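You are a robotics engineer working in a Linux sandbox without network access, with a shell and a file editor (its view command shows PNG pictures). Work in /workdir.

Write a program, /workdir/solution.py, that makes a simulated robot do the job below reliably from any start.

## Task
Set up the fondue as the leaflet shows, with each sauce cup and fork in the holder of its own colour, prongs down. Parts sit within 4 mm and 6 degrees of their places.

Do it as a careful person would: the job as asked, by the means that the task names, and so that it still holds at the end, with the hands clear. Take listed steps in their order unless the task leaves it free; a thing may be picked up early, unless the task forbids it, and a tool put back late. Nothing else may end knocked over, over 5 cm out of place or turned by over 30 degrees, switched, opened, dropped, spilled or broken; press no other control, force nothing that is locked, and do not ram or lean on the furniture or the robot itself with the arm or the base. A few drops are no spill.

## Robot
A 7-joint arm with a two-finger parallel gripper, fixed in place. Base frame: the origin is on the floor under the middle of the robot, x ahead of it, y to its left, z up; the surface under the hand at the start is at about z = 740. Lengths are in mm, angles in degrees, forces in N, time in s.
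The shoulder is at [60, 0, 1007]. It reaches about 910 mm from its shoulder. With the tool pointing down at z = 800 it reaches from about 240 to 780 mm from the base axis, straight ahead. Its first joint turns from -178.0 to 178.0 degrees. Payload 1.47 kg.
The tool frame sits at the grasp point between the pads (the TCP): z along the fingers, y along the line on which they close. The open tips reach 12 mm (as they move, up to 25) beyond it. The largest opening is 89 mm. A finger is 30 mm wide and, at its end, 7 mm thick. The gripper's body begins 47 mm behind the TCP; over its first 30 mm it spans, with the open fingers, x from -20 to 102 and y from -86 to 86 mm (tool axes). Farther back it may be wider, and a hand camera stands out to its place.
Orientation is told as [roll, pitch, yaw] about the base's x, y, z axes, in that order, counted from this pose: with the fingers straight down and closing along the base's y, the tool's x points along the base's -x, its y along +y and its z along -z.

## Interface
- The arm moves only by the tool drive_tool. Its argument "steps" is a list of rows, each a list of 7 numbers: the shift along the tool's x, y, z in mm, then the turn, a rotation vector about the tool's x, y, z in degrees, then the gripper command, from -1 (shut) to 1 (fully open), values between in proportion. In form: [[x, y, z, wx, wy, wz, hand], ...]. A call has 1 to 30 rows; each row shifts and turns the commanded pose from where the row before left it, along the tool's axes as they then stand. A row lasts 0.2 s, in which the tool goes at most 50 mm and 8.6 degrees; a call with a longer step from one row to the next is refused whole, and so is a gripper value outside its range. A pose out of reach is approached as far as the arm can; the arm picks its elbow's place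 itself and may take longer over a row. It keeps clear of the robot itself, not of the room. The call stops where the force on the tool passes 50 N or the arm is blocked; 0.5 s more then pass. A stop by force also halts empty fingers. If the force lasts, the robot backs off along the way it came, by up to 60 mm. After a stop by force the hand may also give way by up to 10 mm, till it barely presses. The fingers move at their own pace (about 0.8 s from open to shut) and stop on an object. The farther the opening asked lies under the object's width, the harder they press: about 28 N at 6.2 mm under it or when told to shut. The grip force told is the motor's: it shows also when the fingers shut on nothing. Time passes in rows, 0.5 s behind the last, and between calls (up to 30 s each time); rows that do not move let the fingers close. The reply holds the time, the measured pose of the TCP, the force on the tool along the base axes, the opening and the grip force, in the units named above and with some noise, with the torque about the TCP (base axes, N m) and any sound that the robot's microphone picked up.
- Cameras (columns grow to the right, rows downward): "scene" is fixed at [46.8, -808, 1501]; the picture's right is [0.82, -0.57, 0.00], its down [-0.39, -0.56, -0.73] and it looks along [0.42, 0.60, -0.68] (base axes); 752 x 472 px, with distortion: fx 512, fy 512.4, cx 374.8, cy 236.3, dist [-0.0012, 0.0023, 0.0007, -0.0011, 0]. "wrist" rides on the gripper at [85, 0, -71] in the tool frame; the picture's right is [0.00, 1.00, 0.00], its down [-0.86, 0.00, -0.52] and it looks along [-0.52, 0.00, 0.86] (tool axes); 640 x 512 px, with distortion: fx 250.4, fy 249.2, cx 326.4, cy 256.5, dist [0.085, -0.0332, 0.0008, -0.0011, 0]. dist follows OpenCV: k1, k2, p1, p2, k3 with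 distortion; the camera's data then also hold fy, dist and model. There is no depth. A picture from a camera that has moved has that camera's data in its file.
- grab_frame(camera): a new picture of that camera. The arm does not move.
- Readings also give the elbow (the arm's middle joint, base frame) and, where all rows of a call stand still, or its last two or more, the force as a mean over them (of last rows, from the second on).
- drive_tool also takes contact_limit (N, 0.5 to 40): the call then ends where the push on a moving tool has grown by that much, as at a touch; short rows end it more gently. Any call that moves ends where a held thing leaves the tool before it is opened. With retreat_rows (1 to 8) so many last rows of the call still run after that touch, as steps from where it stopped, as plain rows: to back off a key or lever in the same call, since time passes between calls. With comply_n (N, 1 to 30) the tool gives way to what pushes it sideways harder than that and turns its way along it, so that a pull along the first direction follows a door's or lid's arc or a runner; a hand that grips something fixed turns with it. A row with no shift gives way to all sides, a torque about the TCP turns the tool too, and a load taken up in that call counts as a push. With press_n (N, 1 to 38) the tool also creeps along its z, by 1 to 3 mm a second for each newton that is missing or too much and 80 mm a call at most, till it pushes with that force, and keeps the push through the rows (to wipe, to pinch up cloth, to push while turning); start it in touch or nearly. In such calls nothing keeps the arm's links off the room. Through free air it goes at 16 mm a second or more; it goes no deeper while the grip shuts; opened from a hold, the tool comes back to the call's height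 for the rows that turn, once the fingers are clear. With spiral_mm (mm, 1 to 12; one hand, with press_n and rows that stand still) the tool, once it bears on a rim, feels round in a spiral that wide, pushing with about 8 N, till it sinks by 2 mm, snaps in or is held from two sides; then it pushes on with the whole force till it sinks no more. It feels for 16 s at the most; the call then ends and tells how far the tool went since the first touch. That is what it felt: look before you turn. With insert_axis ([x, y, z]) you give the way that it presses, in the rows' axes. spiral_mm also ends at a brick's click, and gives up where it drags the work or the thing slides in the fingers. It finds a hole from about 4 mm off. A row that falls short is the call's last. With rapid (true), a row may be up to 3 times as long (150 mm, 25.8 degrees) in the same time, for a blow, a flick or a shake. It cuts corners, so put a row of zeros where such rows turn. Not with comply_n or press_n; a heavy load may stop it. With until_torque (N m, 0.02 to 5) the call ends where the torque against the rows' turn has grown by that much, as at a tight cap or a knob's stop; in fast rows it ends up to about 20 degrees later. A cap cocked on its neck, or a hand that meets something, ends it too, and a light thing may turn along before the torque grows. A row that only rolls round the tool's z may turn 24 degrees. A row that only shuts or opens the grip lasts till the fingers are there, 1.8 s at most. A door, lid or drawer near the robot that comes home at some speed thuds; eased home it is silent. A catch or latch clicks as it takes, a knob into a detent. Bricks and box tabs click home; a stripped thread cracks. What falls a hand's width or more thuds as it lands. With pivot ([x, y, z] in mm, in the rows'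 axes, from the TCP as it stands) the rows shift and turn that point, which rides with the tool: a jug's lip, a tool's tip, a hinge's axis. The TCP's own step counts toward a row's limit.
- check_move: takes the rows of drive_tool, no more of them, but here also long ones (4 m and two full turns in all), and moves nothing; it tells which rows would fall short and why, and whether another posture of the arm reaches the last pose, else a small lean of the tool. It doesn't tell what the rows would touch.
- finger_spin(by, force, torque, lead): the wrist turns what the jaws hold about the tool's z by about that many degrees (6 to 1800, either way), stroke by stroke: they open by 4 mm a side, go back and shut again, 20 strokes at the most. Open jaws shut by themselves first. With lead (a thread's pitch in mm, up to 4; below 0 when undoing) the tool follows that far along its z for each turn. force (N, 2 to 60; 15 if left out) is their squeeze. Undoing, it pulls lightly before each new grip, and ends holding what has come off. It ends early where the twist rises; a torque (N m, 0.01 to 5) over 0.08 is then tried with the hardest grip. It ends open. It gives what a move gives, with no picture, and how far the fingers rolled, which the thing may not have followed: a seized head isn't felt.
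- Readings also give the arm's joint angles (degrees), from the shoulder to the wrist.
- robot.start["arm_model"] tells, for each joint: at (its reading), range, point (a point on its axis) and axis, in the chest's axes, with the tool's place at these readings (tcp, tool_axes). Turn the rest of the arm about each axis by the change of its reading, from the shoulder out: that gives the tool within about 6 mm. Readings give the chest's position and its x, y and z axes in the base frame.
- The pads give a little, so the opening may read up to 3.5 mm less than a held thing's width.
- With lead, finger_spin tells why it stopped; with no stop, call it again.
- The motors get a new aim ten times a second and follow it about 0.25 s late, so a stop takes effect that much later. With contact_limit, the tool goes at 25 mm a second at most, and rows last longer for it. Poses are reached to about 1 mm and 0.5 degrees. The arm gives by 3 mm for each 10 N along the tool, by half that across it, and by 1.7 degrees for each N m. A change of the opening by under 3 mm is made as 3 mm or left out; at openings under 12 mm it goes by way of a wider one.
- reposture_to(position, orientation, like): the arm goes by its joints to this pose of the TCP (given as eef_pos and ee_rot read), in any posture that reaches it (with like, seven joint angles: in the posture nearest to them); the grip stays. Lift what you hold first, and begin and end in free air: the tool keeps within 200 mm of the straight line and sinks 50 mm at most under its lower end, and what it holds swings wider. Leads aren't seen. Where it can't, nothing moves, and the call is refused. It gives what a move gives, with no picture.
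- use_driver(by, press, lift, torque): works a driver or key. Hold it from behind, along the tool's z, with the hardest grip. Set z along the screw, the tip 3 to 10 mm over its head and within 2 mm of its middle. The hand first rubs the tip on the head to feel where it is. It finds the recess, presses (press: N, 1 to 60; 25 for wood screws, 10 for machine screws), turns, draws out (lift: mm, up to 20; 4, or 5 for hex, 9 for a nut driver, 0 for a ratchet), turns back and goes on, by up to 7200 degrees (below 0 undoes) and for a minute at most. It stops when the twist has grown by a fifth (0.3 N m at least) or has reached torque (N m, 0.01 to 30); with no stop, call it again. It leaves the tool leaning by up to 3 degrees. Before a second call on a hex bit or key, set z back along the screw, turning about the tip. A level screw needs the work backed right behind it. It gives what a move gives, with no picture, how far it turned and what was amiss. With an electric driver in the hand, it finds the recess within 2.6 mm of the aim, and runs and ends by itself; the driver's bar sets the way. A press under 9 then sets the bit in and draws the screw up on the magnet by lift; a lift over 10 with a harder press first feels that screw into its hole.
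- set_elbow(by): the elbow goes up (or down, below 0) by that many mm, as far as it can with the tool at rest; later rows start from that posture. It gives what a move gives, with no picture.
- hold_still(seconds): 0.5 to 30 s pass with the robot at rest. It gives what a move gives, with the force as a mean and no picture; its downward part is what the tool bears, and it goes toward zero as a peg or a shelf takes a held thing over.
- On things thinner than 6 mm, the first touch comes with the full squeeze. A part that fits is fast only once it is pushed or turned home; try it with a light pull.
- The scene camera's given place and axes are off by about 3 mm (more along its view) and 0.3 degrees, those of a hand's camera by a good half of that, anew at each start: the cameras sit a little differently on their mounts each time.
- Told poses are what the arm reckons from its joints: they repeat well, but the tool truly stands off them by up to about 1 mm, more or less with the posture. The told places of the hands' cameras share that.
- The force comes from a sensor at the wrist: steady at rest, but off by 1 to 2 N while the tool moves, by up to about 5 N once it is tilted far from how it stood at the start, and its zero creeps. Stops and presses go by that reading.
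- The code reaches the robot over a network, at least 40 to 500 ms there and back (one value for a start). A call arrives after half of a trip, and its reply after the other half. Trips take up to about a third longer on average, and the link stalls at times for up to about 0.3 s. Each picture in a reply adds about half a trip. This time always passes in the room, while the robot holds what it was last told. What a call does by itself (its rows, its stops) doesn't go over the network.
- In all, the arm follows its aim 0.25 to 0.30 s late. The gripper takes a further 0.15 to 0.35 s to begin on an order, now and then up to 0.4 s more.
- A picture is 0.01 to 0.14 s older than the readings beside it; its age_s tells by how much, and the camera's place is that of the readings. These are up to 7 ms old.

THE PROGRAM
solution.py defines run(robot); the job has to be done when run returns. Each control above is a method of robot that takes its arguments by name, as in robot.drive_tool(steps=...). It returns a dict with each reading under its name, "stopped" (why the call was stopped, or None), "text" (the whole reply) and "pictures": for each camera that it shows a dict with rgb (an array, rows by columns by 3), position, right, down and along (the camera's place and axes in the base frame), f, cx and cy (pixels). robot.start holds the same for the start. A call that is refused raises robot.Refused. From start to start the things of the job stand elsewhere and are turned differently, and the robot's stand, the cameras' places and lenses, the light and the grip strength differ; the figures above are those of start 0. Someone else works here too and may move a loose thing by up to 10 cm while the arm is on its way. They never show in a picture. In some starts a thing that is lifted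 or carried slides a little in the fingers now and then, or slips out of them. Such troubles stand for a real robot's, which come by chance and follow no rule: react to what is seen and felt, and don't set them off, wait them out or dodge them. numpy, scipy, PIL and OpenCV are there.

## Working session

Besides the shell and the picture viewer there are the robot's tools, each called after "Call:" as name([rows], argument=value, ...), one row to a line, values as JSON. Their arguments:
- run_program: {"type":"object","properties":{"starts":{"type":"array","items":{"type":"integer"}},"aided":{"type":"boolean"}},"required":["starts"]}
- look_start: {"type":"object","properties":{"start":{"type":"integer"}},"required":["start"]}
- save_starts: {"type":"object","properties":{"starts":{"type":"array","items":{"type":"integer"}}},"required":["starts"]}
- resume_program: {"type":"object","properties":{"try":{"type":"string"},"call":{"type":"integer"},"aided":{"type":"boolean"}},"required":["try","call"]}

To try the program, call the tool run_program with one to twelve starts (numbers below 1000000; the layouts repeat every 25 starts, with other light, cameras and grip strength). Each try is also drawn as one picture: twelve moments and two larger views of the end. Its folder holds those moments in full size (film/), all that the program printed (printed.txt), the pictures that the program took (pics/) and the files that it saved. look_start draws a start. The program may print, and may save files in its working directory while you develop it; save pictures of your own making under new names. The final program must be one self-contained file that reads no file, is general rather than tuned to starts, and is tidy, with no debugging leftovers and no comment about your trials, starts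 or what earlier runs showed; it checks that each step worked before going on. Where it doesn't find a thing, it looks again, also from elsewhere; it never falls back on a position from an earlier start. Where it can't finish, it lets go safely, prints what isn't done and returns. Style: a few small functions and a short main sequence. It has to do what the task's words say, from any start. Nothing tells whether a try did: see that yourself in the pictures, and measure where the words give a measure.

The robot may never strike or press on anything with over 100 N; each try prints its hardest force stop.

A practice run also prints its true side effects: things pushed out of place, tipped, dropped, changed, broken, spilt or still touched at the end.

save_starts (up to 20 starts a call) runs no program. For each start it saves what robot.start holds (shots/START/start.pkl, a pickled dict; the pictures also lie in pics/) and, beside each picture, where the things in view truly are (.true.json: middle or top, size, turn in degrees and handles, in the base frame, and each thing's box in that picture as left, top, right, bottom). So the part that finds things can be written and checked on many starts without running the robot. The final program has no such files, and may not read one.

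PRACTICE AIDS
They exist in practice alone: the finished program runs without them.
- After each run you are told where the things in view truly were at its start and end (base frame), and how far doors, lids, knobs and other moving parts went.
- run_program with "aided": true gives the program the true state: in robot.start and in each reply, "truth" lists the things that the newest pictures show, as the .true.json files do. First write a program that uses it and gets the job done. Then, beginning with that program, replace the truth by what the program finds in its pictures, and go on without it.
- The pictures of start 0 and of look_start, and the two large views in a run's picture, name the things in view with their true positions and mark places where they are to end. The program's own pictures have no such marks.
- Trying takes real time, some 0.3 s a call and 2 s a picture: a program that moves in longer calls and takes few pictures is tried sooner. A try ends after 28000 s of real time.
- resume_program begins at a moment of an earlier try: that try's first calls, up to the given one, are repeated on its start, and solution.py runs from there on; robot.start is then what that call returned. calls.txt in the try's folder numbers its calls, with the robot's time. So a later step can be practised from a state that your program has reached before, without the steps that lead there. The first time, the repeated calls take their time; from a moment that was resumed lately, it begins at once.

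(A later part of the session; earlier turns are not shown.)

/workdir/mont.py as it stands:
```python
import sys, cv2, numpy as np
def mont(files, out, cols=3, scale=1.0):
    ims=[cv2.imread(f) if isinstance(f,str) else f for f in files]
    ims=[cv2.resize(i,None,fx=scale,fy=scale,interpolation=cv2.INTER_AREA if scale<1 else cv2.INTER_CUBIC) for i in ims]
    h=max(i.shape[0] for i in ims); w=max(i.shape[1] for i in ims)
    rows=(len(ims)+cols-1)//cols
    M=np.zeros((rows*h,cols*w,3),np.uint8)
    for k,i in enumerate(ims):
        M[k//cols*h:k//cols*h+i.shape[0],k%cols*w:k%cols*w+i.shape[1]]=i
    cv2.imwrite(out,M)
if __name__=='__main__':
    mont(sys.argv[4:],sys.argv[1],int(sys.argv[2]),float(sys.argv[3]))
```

```bash
cd /workdir; cat > geo.py <<'E'
import json, numpy as np, cv2
def load(png):
    c=json.load(open(png[:-4]+'.json')); c={k:(np.array(v) if isinstance(v,list) else v) for k,v in c.items()}
    c['rgb']=cv2.imread(png)[:,:,::-1].copy(); return c
def K(c): return np.array([[c['f'],0,c['cx']],[0,c.get('fy',c['f']),c['cy']],[0,0,1.]])
def ray(c,uv):
    n=cv2.undistortPoints(np.array(uv,float).reshape(-1,1,2),K(c),np.array(c['dist'],float)).reshape(-1,2)
    return n[:,:1]*c['right']+n[:,1:]*c['down']+c['along']
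def onz(c,uv,z):
    r=ray(c,uv); return c['position']+r*((z-c['position'][2])/r[:,2])[:,None]
def proj(c,P):
    P=np.asarray(P,float); d=P-c['position']
    zc=d@c['along']; x=d@c['right']/zc; y=d@c['down']/zc
    k1,k2,p1,p2,k3=c['dist']; r2=x*x+y*y; g=1+r2*(k1+r2*(k2+r2*k3))
    return np.stack([c['f']*(x*g+2*p1*x*y+p2*(r2+2*x*x))+c['cx'],c['fy']*(y*g+p1*(r2+2*y*y)+2*p2*x*y)+c['cy']],-1)
def tri(pairs):
    A=np.zeros((3,3));b=np.zeros(3)
    for c,uv in pairs:
        r=ray(c,uv)[0]; r/=np.linalg.norm(r); M=np.eye(3)-np.outer(r,r); A+=M; b+=M@c['position']
    return np.linalg.solve(A,b)
E
python3 - <<'E'
from geo import *
c=load('/workdir/shots/0/pics/000_scene.png'); w=load('/workdir/shots/0/pics/000_wrist.png')
print(onz(c,[(392,150),(503,222)],742))
print(onz(w,[(396,344),(215,345)],742))
import pickle
for s in range(12,25):
    st=pickle.load(open(f'/workdir/shots/{s}/start.pkl','rb'))
    print(s,st['eef_pos'],st['ee_rot'],st['joint angles'],st['pictures']['scene']['position'],st['pictures']['scene']['f'])
    t=json.load(open(f'/workdir/shots/{s}/pics/000_scene.true.json'))
    print('   ',[(x['name'].replace(' fondue','').replace(' sauce',''),*[int(a) for a in x['centre'][:2]],int(x['yaw'])) for x in t['things']])
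E
```

```text
[[ 745.88075634  121.1723941   742.        ]
 [ 779.42382259 -257.57494354  742.        ]]
[[ 776.6343442   179.40897108  742.        ]
 [ 777.25943446 -231.23180239  742.        ]]
12 [431.7, -177.6, 1017.0] [-0.1, 0.1, 0.1] [-41.9, -13.1, 14.9, 122.0, 3.4, 70.8, 151.4] [ 257.8  692.1 1695.9] 401.4
    [('soapstone slab', 511, -44, -92), ('burner cup', 614, 163, -81), ('fuel tin', 730, 272, 57), ('burner crown', 570, 332, 92), ('iron leg', 670, -304, -96), ('iron leg', 665, -354, -96), ('iron leg', 660, -404, -96), ('pot ring', 406, 425, -45), ('fondue pot', 416, 227, 2), ('splash guard', 669, 456, 100), ('green cup', 356, -248, -91), ('red cup', 348, -323, -90), ('blue cup', 315, -401, -33), ('yellow cup', 368, -569, -172), ('blue fork', 439, -381, 7), ('yellow fork', 480, -375, 7)]
13 [431.5, -221.2, 1023.7] [0.0, 0.0, 0.0] [-42.6, -9.0, 11.0, 117.2, 1.8, 71.7, 147.7] [ 182.9  599.6 1719.6] 391.1
    [('soapstone slab', 480, -50, -90), ('burner cup', 692, 96, -91), ('fuel tin', 580, 158, 82), ('burner crown', 684, 215, 75), ('iron leg', 671, -310, -105), ('iron leg', 657, -359, -105), ('iron leg', 644, -407, -105), ('pot ring', 381, 411, 152), ('fondue pot', 400, 231, -6), ('splash guard', 574, 415, -62), ('green cup', 344, -248, -98), ('red cup', 342, -332, -86), ('blue cup', 353, -415, -74), ('yellow cup', 449, -581, -139), ('blue fork', 444, -379, -10), ('yellow fork', 486, -386, -10)]
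14 [380.7, 91.9, 1085.6] [0.0, 0.0, 0.0] [67.7, -37.5, -35.9, 122.8, -21.0, 89.1, -141.9] [ -225.5 -1039.2  1675.7] 630.1
    [('soapstone slab', 486, -42, -92), ('burner cup', 675, 164, -64), ('fuel tin', 813, 219, -164), ('burner crown', 579, 214, -18), ('iron leg', 659, -250, -78), ('iron leg', 670, -299, -78), ('iron leg', 680, -348, -78), ('pot ring', 433, 395, -103), ('fondue pot', 383, 199, -5), ('splash guard', 633, 395, -23), ('green cup', 342, -237, -84), ('red cup', 366, -324, -75), ('blue cup', 360, -415, 171), ('yellow cup', 350, -605, 129), ('blue fork', 456, -343, -1), ('yellow fork', 498, -343, -1)]
15 [398.4, -122.6, 1035.0] [0.1, 0.0, 0.1] [-96.2, -49.3, 52.9, 125.4, 37.3, 89.9, 124.3] [ 164.5 -871.6 1593.8] 494.1
    [('soapstone slab', 486, -92, -90), ('burner cup', 614, 125, -91), ('fuel tin', 680, 201, 80), ('burner crown', 533, 114, -101), ('iron leg', 633, -354, -98), ('iron leg', 626, -403, -98), ('iron leg', 619, -453, -98), ('pot ring', 356, 326, -138), ('fondue pot', 395, 136, -1), ('splash guard', 557, 326, 86), ('green cup', 357, -294, -77), ('red cup', 349, -420, -45), ('blue cup', 464, -620, -2), ('yellow cup', 356, -573, -84), ('blue fork', 435, -415, 0), ('yellow fork', 477, -415, 0)]
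16 [331.1, -402.8, 1020.5] [0.0, 0.0, 0.0] [-55.0, 1.4, -1.1, 106.5, 0.0, 72.1, 123.9] [  67.8  742.3 1474.4] 430.8
    [('soapstone slab', 489, -68, -89), ('burner cup', 698, 271, 180), ('fuel tin', 675, 174, -75), ('burner crown', 599, 195, -99), ('iron leg', 671, -284, -98), ('iron leg', 664, -334, -98), ('iron leg', 657, -383, -98), ('pot ring', 415, 420, 3), ('fondue pot', 405, 182, 2), ('splash guard', 613, 419, -24), ('green cup', 318, -289, -13), ('red cup', 337, -412, -61), ('blue cup', 491, -565, -60), ('yellow cup', 347, -553, 26), ('blue fork', 423, -349, -1), ('yellow fork', 465, -350, -1)]
17 [391.8, 1.4, 1056.4] [0.0, 0.0, 0.0] [81.9, -60.0, -48.3, 125.3, -41.1, 100.5, -136.3] [-288.5  682.6 1662. ] 406.0
    [('soapstone slab', 350, 363, -42), ('burner cup', 249, 577, 149), ('fuel tin', 342, 664, 20), ('burner crown', 307, 777, -91), ('iron leg', 644, 327, -23), ('iron leg', 690, 307, -23), ('iron leg', 737, 288, -23), ('pot ring', -19, 623, -50), ('fondue pot', 120, 511, 43), ('splash guard', 127, 772, -136), ('green cup', 430, 132, -21), ('red cup', 749, 66, 163), ('blue cup', 515, 28, -58), ('yellow cup', 668, 5, -47), ('blue fork', 542, 127, 48), ('yellow fork', 570, 158, 48)]
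18 [369.4, -278.4, 1104.8] [0.0, 0.0, 0.1] [-34.6, -11.7, -6.4, 106.6, -1.3, 85.0, 139.1] [ 139.5 -949.6 1471.1] 477.5
    [('soapstone slab', 478, -97, -91), ('burner cup', 625, 115, 136), ('fuel tin', 708, 207, -112), ('burner crown', 534, 136, -88), ('iron leg', 666, -302, -85), ('iron leg', 671, -352, -85), ('iron leg', 675, -402, -85), ('pot ring', 400, 390, -52), ('fondue pot', 394, 181, 170), ('splash guard', 576, 339, -93), ('green cup', 341, -291, -101), ('red cup', 339, -376, -118), ('blue cup', 304, -516, -80), ('yellow cup', 368, -613, -121), ('blue fork', 444, -430, 6), ('yellow fork', 486, -426, 6)]
19 [314.7, -406.2, 1083.5] [0.0, 0.0, 0.0] [-57.5, 0.2, -0.5, 97.6, 0.0, 82.2, 122.1] [  39.7  593.1 1632. ] 432.5
    [('soapstone slab', 498, -89, -92), ('burner cup', 647, 121, -90), ('fuel tin', 758, 208, -35), ('burner crown', 538, 141, -120), ('iron leg', 652, -310, -77), ('iron leg', 664, -358, -77), ('iron leg', 675, -407, -77), ('pot ring', 387, 351, 52), ('fondue pot', 385, 151, -1), ('splash guard', 610, 382, -136), ('green cup', 351, -292, -94), ('red cup', 326, -410, 110), ('blue cup', 324, -540, 21), ('yellow cup', 531, -651, 84), ('blue fork', 434, -418, -7), ('yellow fork', 475, -423, -7)]
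20 [466.2, -125.6, 1013.3] [0.0, 0.0, 0.0] [-51.7, -11.9, 31.7, 120.0, 6.6, 70.3, 157.2] [ 135.7  789.  1632. ] 405.8
    [('soapstone slab', 494, 62, -91), ('burner cup', 624, 263, -73), ('fuel tin', 594, 381, -178), ('burner crown', 534, 294, 138), ('iron leg', 639, -167, -80), ('iron leg', 648, -216, -80), ('iron leg', 656, -265, -80), ('pot ring', 462, 519, 49), ('fondue pot', 384, 328, 8), ('splash guard', 722, 501, -133), ('green cup', 329, -180, -72), ('red cup', 328, -279, 54), ('blue cup', 367, -489, -118), ('yellow cup', 488, -441, 180), ('blue fork', 447, -230, -6), ('yellow fork', 489, -235, -6)]
21 [391.1, 12.3, 1111.7] [0.2, 0.0, -0.1] [84.4, -54.8, -44.9, 115.9, -36.7, 105.5, -136.7] [ 249.3 -882.1 1668.2] 437.6
    [('soapstone slab', 481, -140, -89), ('burner cup', 625, 72, -72), ('fuel tin', 574, 222, -165), ('burner crown', 534, 106, -48), ('iron leg', 634, -338, -74), ('iron leg', 648, -386, -74), ('iron leg', 661, -435, -74), ('pot ring', 398, 257, 179), ('fondue pot', 392, 111, -1), ('splash guard', 747, 292, 66), ('green cup', 359, -346, -85), ('red cup', 335, -429, 142), ('blue cup', 355, -518, -80), ('yellow cup', 340, -668, -50), ('blue fork', 426, -471, -1), ('yellow fork', 468, -472, -1)]
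22 [452.2, 74.9, 1040.1] [0.0, 0.0, 0.0] [87.9, -38.3, -58.5, 118.8, -32.0, 84.6, -140.7] [-256.3  531.1 1727.5] 398.6
    [('soapstone slab', 418, 365, -44), ('burner cup', 308, 542, -62), ('fuel tin', 281, 659, -160), ('burner crown', 366, 738, 44), ('iron leg', 695, 267, -22), ('iron leg', 741, 248, -22), ('iron leg', 788, 229, -22), ('pot ring', 21, 606, -28), ('fondue pot', 155, 455, 41), ('splash guard', 166, 771, 101), ('green cup', 451, 100, -54), ('red cup', 558, -5, 113), ('blue cup', 747, -58, 106), ('yellow cup', 628, -72, -43), ('blue fork', 590, 68, 45), ('yellow fork', 620, 98, 45)]
23 [307.2, -294.7, 1110.7] [0.0, 0.0, 0.0] [-48.6, -17.5, -1.1, 111.2, -0.4, 86.3, 130.3] [ 111.   705.2 1577.9] 431.2
    [('soapstone slab', 439, -84, -89), ('burner cup', 715, 191, 87), ('fuel tin', 614, 149, -26), ('burner crown', 647, 46, -121), ('iron leg', 642, -294, -82), ('iron leg', 649, -343, -82), ('iron leg', 656, -393, -82), ('pot ring', 406, 411, -85), ('fondue pot', 415, 181, 88), ('splash guard', 700, 331, -43), ('green cup', 386, -282, -84), ('red cup', 386, -461, 92), ('blue cup', 308, -458, 102), ('yellow cup', 573, -609, -4), ('blue fork', 457, -376, 0), ('yellow fork', 499, -375, 0)]
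24 [447.6, -116.6, 1022.4] [0.0, 0.0, 0.1] [-43.2, -15.6, 23.5, 122.5, 6.5, 71.9, 157.5] [  -60.3 -1080.2  1727.1] 630.1
    [('soapstone slab', 459, -75, -90), ('burner cup', 673, 112, -110), ('fuel tin', 650, 251, -138), ('burner crown', 567, 119, -97), ('iron leg', 660, -231, -79), ('iron leg', 670, -280, -79), ('iron leg', 679, -329, -79), ('pot ring', 375, 391, -105), ('fondue pot', 409, 230, -1), ('splash guard', 670, 417, -153), ('green cup', 336, -281, 118), ('red cup', 343, -430, -26), ('blue cup', 546, -581, 63), ('yellow cup', 355, -556, -88), ('blue fork', 441, -363, 2), ('yellow fork', 483, -362, 2)]
```

```bash
cd /workdir; cat > lib0.py <<'E'
import numpy as np, cv2, pickle
from scipy.spatial.transform import Rotation as Rot
R0=np.diag([-1.,1,-1])
def rz(a): return Rot.from_euler('z',a,degrees=True).as_matrix()
def ry(a): return Rot.from_euler('y',a,degrees=True).as_matrix()
def rx(a): return Rot.from_euler('x',a,degrees=True).as_matrix()
def ori(yaw,pitch=0,roll=0): return rz(yaw)@ry(pitch)@rx(roll)@R0
class Arm:
    def __init__(s,robot):
        s.r=robot; s.hand=1.0; s.take(robot.start)
    def take(s,rep):
        s.last=rep; s.p=np.array(rep['eef_pos'],float); s.R=Rot.from_euler('xyz',rep['ee_rot'],degrees=True).as_matrix()@R0
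        return rep
    def rows(s,p,R,step=40,turn=8):
        d=np.asarray(p,float)-s.p; w=Rot.from_matrix(s.R.T@R).as_rotvec(degrees=True)
        n=int(max(1,np.ceil(np.linalg.norm(d)/step),np.ceil(np.linalg.norm(w)/turn)))
        out=[];Rc=s.R.copy()
        for i in range(n):
            out.append([*map(float,Rc.T@d/n),*map(float,w/n),s.hand]); Rc=Rc@Rot.from_rotvec(w/n,degrees=True).as_matrix()
        return out
    def move(s,p,R=None,step=40,turn=8,**kw):
        R=s.R if R is None else R
        rows=s.rows(p,R,step,turn)
        for i in range(0,len(rows),30):
            rep=s.take(s.r.drive_tool(steps=rows[i:i+30],**kw))
            if rep['stopped']: print('STOP',rep['stopped']); break
        print('move',np.round(p,1),'err',np.round(s.p-p,1),np.round(Rot.from_matrix(R.T@s.R).as_rotvec(degrees=True),1),'t',rep['time_s'],rep['joint angles'],rep['ft_force'])
        return rep
    def grip(s,mm):
        s.hand=float(np.clip(mm/44.5-1,-1,1)); rep=s.take(s.r.drive_tool(steps=[[0,0,0,0,0,0,s.hand]]))
        print('grip',mm,rep['opening'],rep['gripper_force']); return rep
    def shot(s,cam='wrist'):
        return s.r.grab_frame(camera=cam)
E
cat > body.py <<'E'
def run(robot):
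    a=Arm(robot)
    T={t['name']:t for t in robot.start['truth']}
    print(robot.start['truth'])
    c=np.array(T['soapstone fondue slab']['centre']); c[2]=0
    def cam(pos,yaw,pitch):
        R=ori(yaw,pitch); r=a.move(np.array(pos)-R@np.array([85,0,-71.]),R); return r
    r=cam(c+[100,0,1120],0,-20)
    print(r['text']); print(r.keys(), list(r['pictures']))
    r=a.shot(); print(r['text']); print(r.keys())
    for v in (-120,0,120):
        cam(c+[190,v,1050],0,-25); a.shot()
    for v in (130,10,-110):
        cam(c+[160,v,1000],0,-20); a.shot()
    cam(c+[60,0,1100],0,0)
    cam(c+[-60,0,1000],0,15); a.shot()
    cam(c+[-130,0,960],0,0); a.shot()
    cam([540,200,1000],0,0)
    cam([560,200,900],0,0); a.shot()
    cam([540,200,1000],0,0)
    cam([540,430,900],0,0); a.shot()
    cam([240,430,1000],0,0)
    cam([240,415,900],0,0); a.shot()
    cam([300,222,1000],0,0); a.shot()
    cam([300,-330,1050],0,0); a.shot()
    cam([400,-370,900],0,0); a.shot()
    cam([500,-330,1000],0,0); a.shot()
    cam([400,-370,1050],0,0); a.shot('scene')
E
cat lib0.py body.py > solution.py
```

```text
(no output)
```

Call:
run_program(starts=[0], aided=true)

```text
start 0: the program ran to its end; ended at 46 s after 38 calls; force stops 0; side effects: none; picture: runs/004_start0/film.png
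truly, at the start (base frame, mm): soapstone fondue slab middle [506.0, -44.0, 784.0], turned -91.0 degrees; burner cup middle [651.0, 153.0, 749.0], turned 85.0 degrees; fuel tin middle [689.0, 240.0, 756.0], turned -118.0 degrees; burner crown middle [604.0, 240.0, 748.0], turned 52.0 degrees; iron leg middle [671.0, -278.0, 798.0], turned -91.0 degrees; iron leg middle [671.0, -328.0, 798.0], turned -91.0 degrees; iron leg middle [670.0, -378.0, 798.0], turned -91.0 degrees; pot ring middle [315.0, 415.0, 748.0], turned 12.0 degrees; fondue pot middle [414.0, 222.0, 777.0], turned 9.0 degrees; splash guard middle [633.0, 452.0, 756.0], turned -34.0 degrees; green sauce cup middle [366.0, -238.0, 758.0], turned -87.0 degrees; red sauce cup middle [336.0, -362.0, 758.0], turned 55.0 degrees; blue sauce cup middle [487.0, -566.0, 758.0], turned 166.0 degrees; yellow sauce cup middle [382.0, -539.0, 758.0], turned 25.0 degrees; blue fondue fork middle [447.0, -367.0, 762.0], turned 1.0 degrees; yellow fondue fork middle [489.0, -366.0, 762.0], turned 1.0 degrees
truly, at the end (base frame, mm): soapstone fondue slab middle [506.0, -44.0, 784.0], turned -91.0 degrees; fuel tin middle [689.0, 240.0, 756.0], turned -118.0 degrees; burner crown middle [604.0, 240.0, 748.0], turned 52.0 degrees; iron leg middle [671.0, -278.0, 798.0], turned -91.0 degrees; iron leg middle [671.0, -328.0, 798.0], turned -91.0 degrees; iron leg middle [670.0, -378.0, 798.0], turned -91.0 degrees; pot ring middle [315.0, 415.0, 748.0], turned 12.0 degrees; fondue pot middle [414.0, 222.0, 777.0], turned 9.0 degrees; splash guard middle [633.0, 452.0, 756.0], turned -34.0 degrees; green sauce cup middle [366.0, -238.0, 758.0], turned -87.0 degrees; red sauce cup middle [336.0, -362.0, 758.0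], turned 55.0 degrees; blue sauce cup middle [487.0, -566.0, 758.0], turned 166.0 degrees; yellow sauce cup middle [382.0, -539.0, 758.0], turned 25.0 degrees; blue fondue fork middle [447.0, -367.0, 762.0], turned 1.0 degrees; yellow fondue fork middle [489.0, -366.0, 762.0], turned 1.0 degrees; red fondue fork middle [531.0, -365.0, 762.0], turned 1.0 degrees
2, 61.0, -60.5, 68.2, -160.1] [-0.3, 0.0, 0.0]
move [ 803.    76.  1021.6] err [-0.3 -1.3  1.1] [ 0.1 -0.2 -0.1] t 8.8 [154.3, -54.8, -112.6, 59.5, -60.9, 69.0, -150.9] [-0.2, 0.1, 0.0]
move [770.2  86.  962.4] err [ 0.4  1.3 -0.5] [-0.2  0.2  0. ] t 11.0 [149.5, -55.1, -111.9, 71.0, -60.8, 67.3, -145.9] [-0.1, -0.2, 0.0]
move [770.2 -34.  962.4] err [-0.8  0.3  0.1] [-0.2  0.2  0. ] t 13.0 [136.8, -55.0, -110.5, 73.4, -58.2, 65.2, -156.5] [-0.2, -0.6, -0.2]
move [ 770.2 -154.   962.4] err [ 0.3  0.6 -0.1] [-0.1 -0.3 -0.3] t 14.8 [129.8, -59.0, -109.3, 67.0, -57.9, 66.6, -169.1] [0.2, 0.1, -0.2]
move [ 651.  -44. 1029.] err [-0.2 -0.6  0.2] [ 0.1 -0.1  0.5] t 16.9 [130.8, -45.3, -103.6, 73.1, -43.9, 92.5, -160.2] [0.0, -0.2, 0.1]
move [509.7 -44.  909.4] err [-0.3  0.8  0.1] [ 0.1 -0.   0. ] t 18.6 [108.7, -42.8, -97.0, 107.9, -38.7, 85.9, -155.1] [-0.1, 0.3, 0.0]
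move [461. -44. 889.] err [ 0.4 -0.8  0.2] [-0.2 -0.1 -0. ] t 20.2 [79.8, -42.9, -78.2, 134.3, -46.9, 65.5, -150.6] [0.1, -0.2, 0.0]
move [625. 200. 929.] err [ 0.   1.1 -1.2] [-0.1  0.1  0. ] t 23.0 [153.6, -47.6, -111.4, 84.5, -44.4, 78.3, -135.3] [-0.1, 0.1, -0.2]
move [645. 200. 829.] err [0.5 0.1 0.6] [ 0.1  0.1 -0.1] t 24.3 [157.6, -55.9, -119.0, 84.8, -50.6, 69.8, -134.1] [0.0, -0.4, 0.4]
move [625. 200. 929.] err [-0.3 -1.3 -0.2] [ 0.2  0.1 -0. ] t 26.0 [153.7, -46.7, -112.3, 84.7, -43.7, 78.0, -135.7] [0.0, -0.4, -0.7]
move [625. 430. 829.] err [  0.3 -79.   34. ] [-0.3  0.1  0.2] t 28.0 [175.2, -76.7, -92.8, 64.3, -76.5, 93.0, -120.3] [-0.1, -0.3, -0.1]
move [325. 430. 929.] err [ 0.  -0.1 -0.8] [ 0.  -0.3  0.2] t 30.6 [170.6, -67.4, -79.7, 107.4, -65.6, 92.6, -79.1] [0.3, -0.1, -0.3]
move [325. 415. 829.] err [-1.   0.2  0.5] [ 0.3  0.1 -0.4] t 32.0 [167.7, -73.5, -88.7, 115.8, -74.3, 84.3, -77.5] [-0.3, 0.2, -0.1]
move [385. 222. 929.] err [-0.3 -0.4 -1.1] [-0.3  0.1  0.2] t 35.0 [129.8, -75.6, -67.5, 130.2, -64.3, 96.7, -95.3] [-0.2, 0.0, 0.3]
move [ 385. -330.  979.] err [ 0.6 -0.2  0.8] [-0.1 -0.1  0.2] t 39.6 [76.8, -94.8, -53.0, 109.1, -81.6, 126.3, -172.8] [-0.1, -0.5, 0.2]
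move [ 485. -370.  829.] err [-63.3  25.1  93.8] [-0.1 -0.1  0.2] t 41.9 [79.7, -99.6, -58.7, 107.6, -90.2, 122.5, -175.3] [0.3, -0.3, 0.1]
move [ 585. -330.  929.] err [-44.3  -2.8  -2.4] [0.5 0.3 0.7] t 43.9 [97.2, -86.9, -68.0, 86.1, -88.6, 112.4, -175.2] [0.3, -0.2, 0.2]
move [ 485. -370.  979.] err [ 52.9  35.5 -50.1] [0.5 0.  0.6] t 45.1 [96.6, -86.9, -67.7, 86.6, -88.5, 112.4, -175.3] [0.0, 0.1, -0.1]
```

```bash
cd /workdir; ls runs/004_start0 runs/004_start0/pics; cut -c1-600 runs/004_start0/printed.txt | head -60; cut -c1-200 runs/004_start0/calls.txt | head
```

```text
runs/004_start0:
calls.txt
film
film.png
pics
printed.txt
solution.py

runs/004_start0/pics:
000_scene.json
000_scene.png
000_wrist.json
000_wrist.png
002_wrist.json
002_wrist.png
004_wrist.json
004_wrist.png
007_wrist.json
007_wrist.png
009_wrist.json
009_wrist.png
011_wrist.json
011_wrist.png
014_wrist.json
014_wrist.png
016_wrist.json
016_wrist.png
020_wrist.json
020_wrist.png
022_wrist.json
022_wrist.png
026_wrist.json
026_wrist.png
029_wrist.json
029_wrist.png
033_wrist.json
033_wrist.png
035_wrist.json
035_wrist.png
038_wrist.json
038_wrist.png
040_wrist.json
040_wrist.png
042_wrist.json
042_wrist.png
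045_scene.json
045_scene.png
[{'name': 'soapstone fondue slab', 'centre': [506.0, -44.0, 784.0], 'size': [290.0, 290.0, 88.0], 'yaw': -91.0, 'tilt': 0, 'foot_top_z': [740.0, 828.0]}, {'name': 'burner cup', 'centre': [651.0, 153.0, 749.0], 'size': [58.0, 58.0, 18.0], 'yaw': 85.0, 'tilt': 0, 'foot_top_z': [740.0, 758.0]}, {'name': 'fuel tin', 'centre': [689.0, 240.0, 756.0], 'size': [44.0, 44.0, 32.0], 'yaw': -118.0, 'tilt': 0, 'foot_top_z': [740.0, 772.0]}, {'name': 'burner crown', 'centre': [604.0, 240.0, 748.0], 'size': [53.0, 53.0, 17.0], 'yaw': 52.0, 'tilt': 0, 'foot_top_z': [740.0, 757.0]}, {'name': 'iron leg', 'centr
move [ 710.2  -44.  1082.4] err [-0.3  0.1 -0.6] [ 0.1  0.3 -0.3] t 2.5 [125.9, -43.0, -99.9, 76.9, -49.2, 74.5, -159.6] [0.0, -0.2, 0.2]
time_s: 2.5
eef_pos: [709.9, -43.9, 1081.8]
ee_rot: [-0.2, -19.7, 0.3]
ft_force: [0.0, -0.2, 0.2]
torque: [0.02, 0.02, 0.0]
opening: 88.8
gripper_force: 0.1
joint angles: [125.9, -43.0, -99.9, 76.9, -49.2, 74.5, -159.6]
elbow: [222.8, -137.0, 1215.0]
joints allow a turn about the tool's z of: [360.0, -20.0]
chest position: [-0.1, 0.2, 1007.1]
chest axes: [[1.0, 0.0, 0.0], [0.0, 1.0, 0.0], [0.0, 0.0, 1.0]]
dict_keys(['stopped', 'text', 'time_s', 'eef_pos', 'ee_rot', 'ft_force', 'torque', 'opening', 'gripper_force', 'joint angles', 'elbow', "joints allow a turn about the tool's z of", 'chest position', 'chest axes', 'truth', 'pictures']) []
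taken
dict_keys(['stopped', 'text', 'taken', 'truth', 'pictures'])
move [ 803.  -164.  1021.6] err [ 0.2 -0.9 -0.3] [-0.4 -0.   0.2] t 4.5 [138.2, -60.3, -109.4, 50.3, -57.2, 70.4, -174.7] [0.2, -0.4, 0.4]
move [ 803.   -44.  1021.6] err [0.4 0.2 0. ] [ 0.6 -0.2  0.2] t 6.4 [142.4, -56.2, -109.2, 61.0, -60.5, 68.2, -160.1] [-0.3, 0.0, 0.0]
move [ 803.    76.  1021.6] err [-0.3 -1.3  1.1] [ 0.1 -0.2 -0.1] t 8.8 [154.3, -54.8, -112.6, 59.5, -60.9, 69.0, -150.9] [-0.2, 0.1, 0.0]
move [770.2  86.  962.4] err [ 0.4  1.3 -0.5] [-0.2  0.2  0. ] t 11.0 [149.5, -55.1, -111.9, 71.0, -60.8, 67.3, -145.9] [-0.1, -0.2, 0.0]
move [770.2 -34.  962.4] err [-0.8  0.3  0.1] [-0.2  0.2  0. ] t 13.0 [136.8, -55.0, -110.5, 73.4, -58.2, 65.2, -156.5] [-0.2, -0.6, -0.2]
move [ 770.2 -154.   962.4] err [ 0.3  0.6 -0.1] [-0.1 -0.3 -0.3] t 14.8 [129.8, -59.0, -109.3, 67.0, -57.9, 66.6, -169.1] [0.2, 0.1, -0.2]
move [ 651.  -44. 1029.] err [-0.2 -0.6  0.2] [ 0.1 -0.1  0.5] t 16.9 [130.8, -45.3, -103.6, 73.1, -43.9, 92.5, -160.2] [0.0, -0.2, 0.1]
move [509.7 -44.  909.4] err [-0.3  0.8  0.1] [ 0.1 -0.   0. ] t 18.6 [108.7, -42.8, -97.0, 107.9, -38.7, 85.9, -155.1] [-0.1, 0.3, 0.0]
move [461. -44. 889.] err [ 0.4 -0.8  0.2] [-0.2 -0.1 -0. ] t 20.2 [79.8, -42.9, -78.2, 134.3, -46.9, 65.5, -150.6] [0.1, -0.2, 0.0]
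move [625. 200. 929.] err [ 0.   1.1 -1.2] [-0.1  0.1  0. ] t 23.0 [153.6, -47.6, -111.4, 84.5, -44.4, 78.3, -135.3] [-0.1, 0.1, -0.2]
move [645. 200. 829.] err [0.5 0.1 0.6] [ 0.1  0.1 -0.1] t 24.3 [157.6, -55.9, -119.0, 84.8, -50.6, 69.8, -134.1] [0.0, -0.4, 0.4]
move [625. 200. 929.] err [-0.3 -1.3 -0.2] [ 0.2  0.1 -0. ] t 26.0 [153.7, -46.7, -112.3, 84.7, -43.7, 78.0, -135.7] [0.0, -0.4, -0.7]
move [625. 430. 829.] err [  0.3 -79.   34. ] [-0.3  0.1  0.2] t 28.0 [175.2, -76.7, -92.8, 64.3, -76.5, 93.0, -120.3] [-0.1, -0.3, -0.1]
move [325. 430. 929.] err [ 0.  -0.1 -0.8] [ 0.  -0.3  0.2] t 30.6 [170.6, -67.4, -79.7, 107.4, -65.6, 92.6, -79.1] [0.3, -0.1, -0.3]
move [325. 415. 829.] err [-1.   0.2  0.5] [ 0.3  0.1 -0.4] t 32.0 [167.7, -73.5, -88.7, 115.8, -74.3, 84.3, -77.5] [-0.3, 0.2, -0.1]
move [385. 222. 929.] err [-0.3 -0.4 -1.1] [-0.3  0.1  0.2] t 35.0 [129.8, -75.6, -67.5, 130.2, -64.3, 96.7, -95.3] [-0.2, 0.0, 0.3]
move [ 385. -330.  979.] err [ 0.6 -0.2  0.8] [-0.1 -0.1  0.2] t 39.6 [76.8, -94.8, -53.0, 109.1, -81.6, 126.3, -172.8] [-0.1, -0.5, 0.2]
move [ 485. -370.  829.] err [-63.3  25.1  93.8] [-0.1 -0.1  0.2] t 41.9 [79.7, -99.6, -58.7, 107.6, -90.2, 122.5, -175.3] [0.3, -0.3, 0.1]
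move [ 585. -330.  929.] err [-44.3  -2.8  -2.4] [0.5 0.3 0.7] t 43.9 [97.2, -86.9, -68.0, 86.1, -88.6, 112.4, -175.2] [0.3, -0.2, 0.2]
move [ 485. -370.  979.] err [ 52.9  35.5 -50.1] [0.5 0.  0.6] t 45.1 [96.6, -86.9, -67.7, 86.6, -88.5, 112.4, -175.3] [0.0, 0.1, -0.1]
1 2.5 s drive_tool
2 2.7 s grab_frame
3 4.5 s drive_tool
4 4.7 s grab_frame
5 6.4 s drive_tool
6 6.6 s grab_frame
7 8.8 s drive_tool
8 9.0 s grab_frame
9 11.0 s drive_tool
10 11.2 s grab_frame
```

```bash
cd /workdir; P=runs/004_start0/pics; python3 - <<'E'
import cv2
from mont import mont
P='/workdir/runs/004_start0/pics/'
mont([cv2.imread(P+f'{n:03d}_wrist.png')[::-1,::-1] for n in (2,4,7,9,11,14)],'v/a.png',2,1.3)
E
```

```text
(no output)
```

View /workdir/v/a.png

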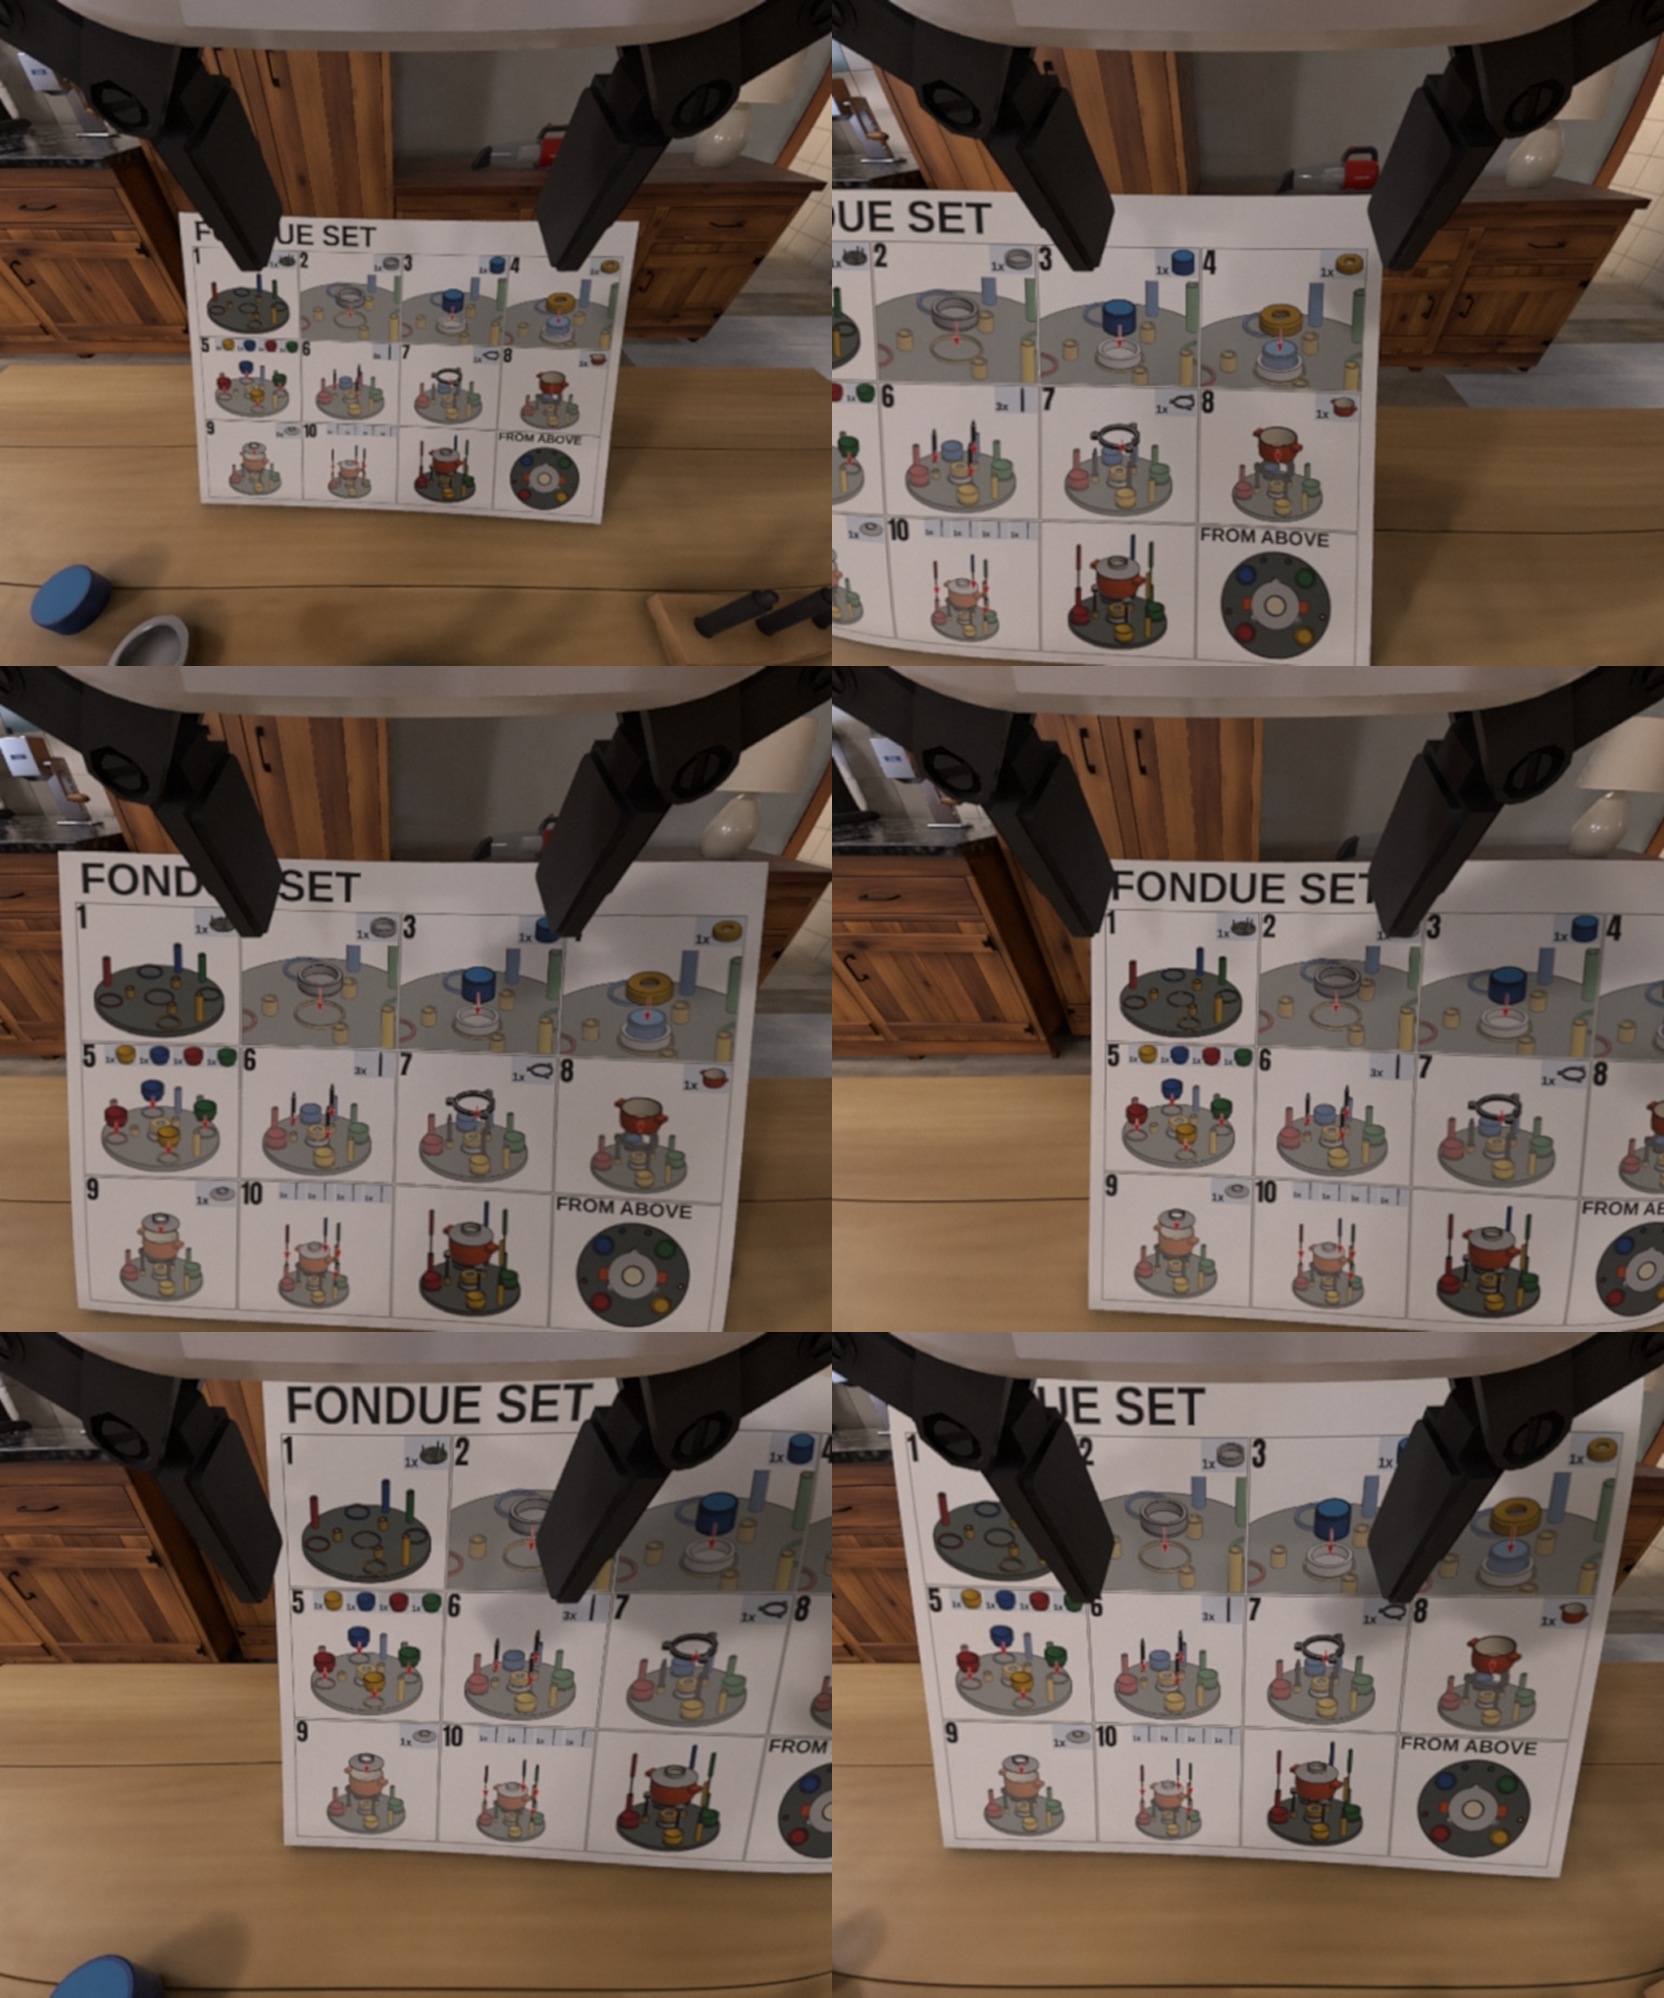

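```bash
cd /workdir; python3 - <<'E'
import cv2
from mont import mont
P='/workdir/runs/004_start0/pics/'
i=cv2.imread(P+'016_wrist.png')[::-1,::-1]
j=cv2.imread(P+'004_wrist.png')[::-1,::-1]
mont([j[290:512,20:430],i[190:420,20:430]],'v/a.png',1,4)
mont([cv2.imread(P+f'{n:03d}_wrist.png') for n in (20,22,26,29,33,35)],'v/b.png',2,1.3)
E
```

```text
(no output)
```

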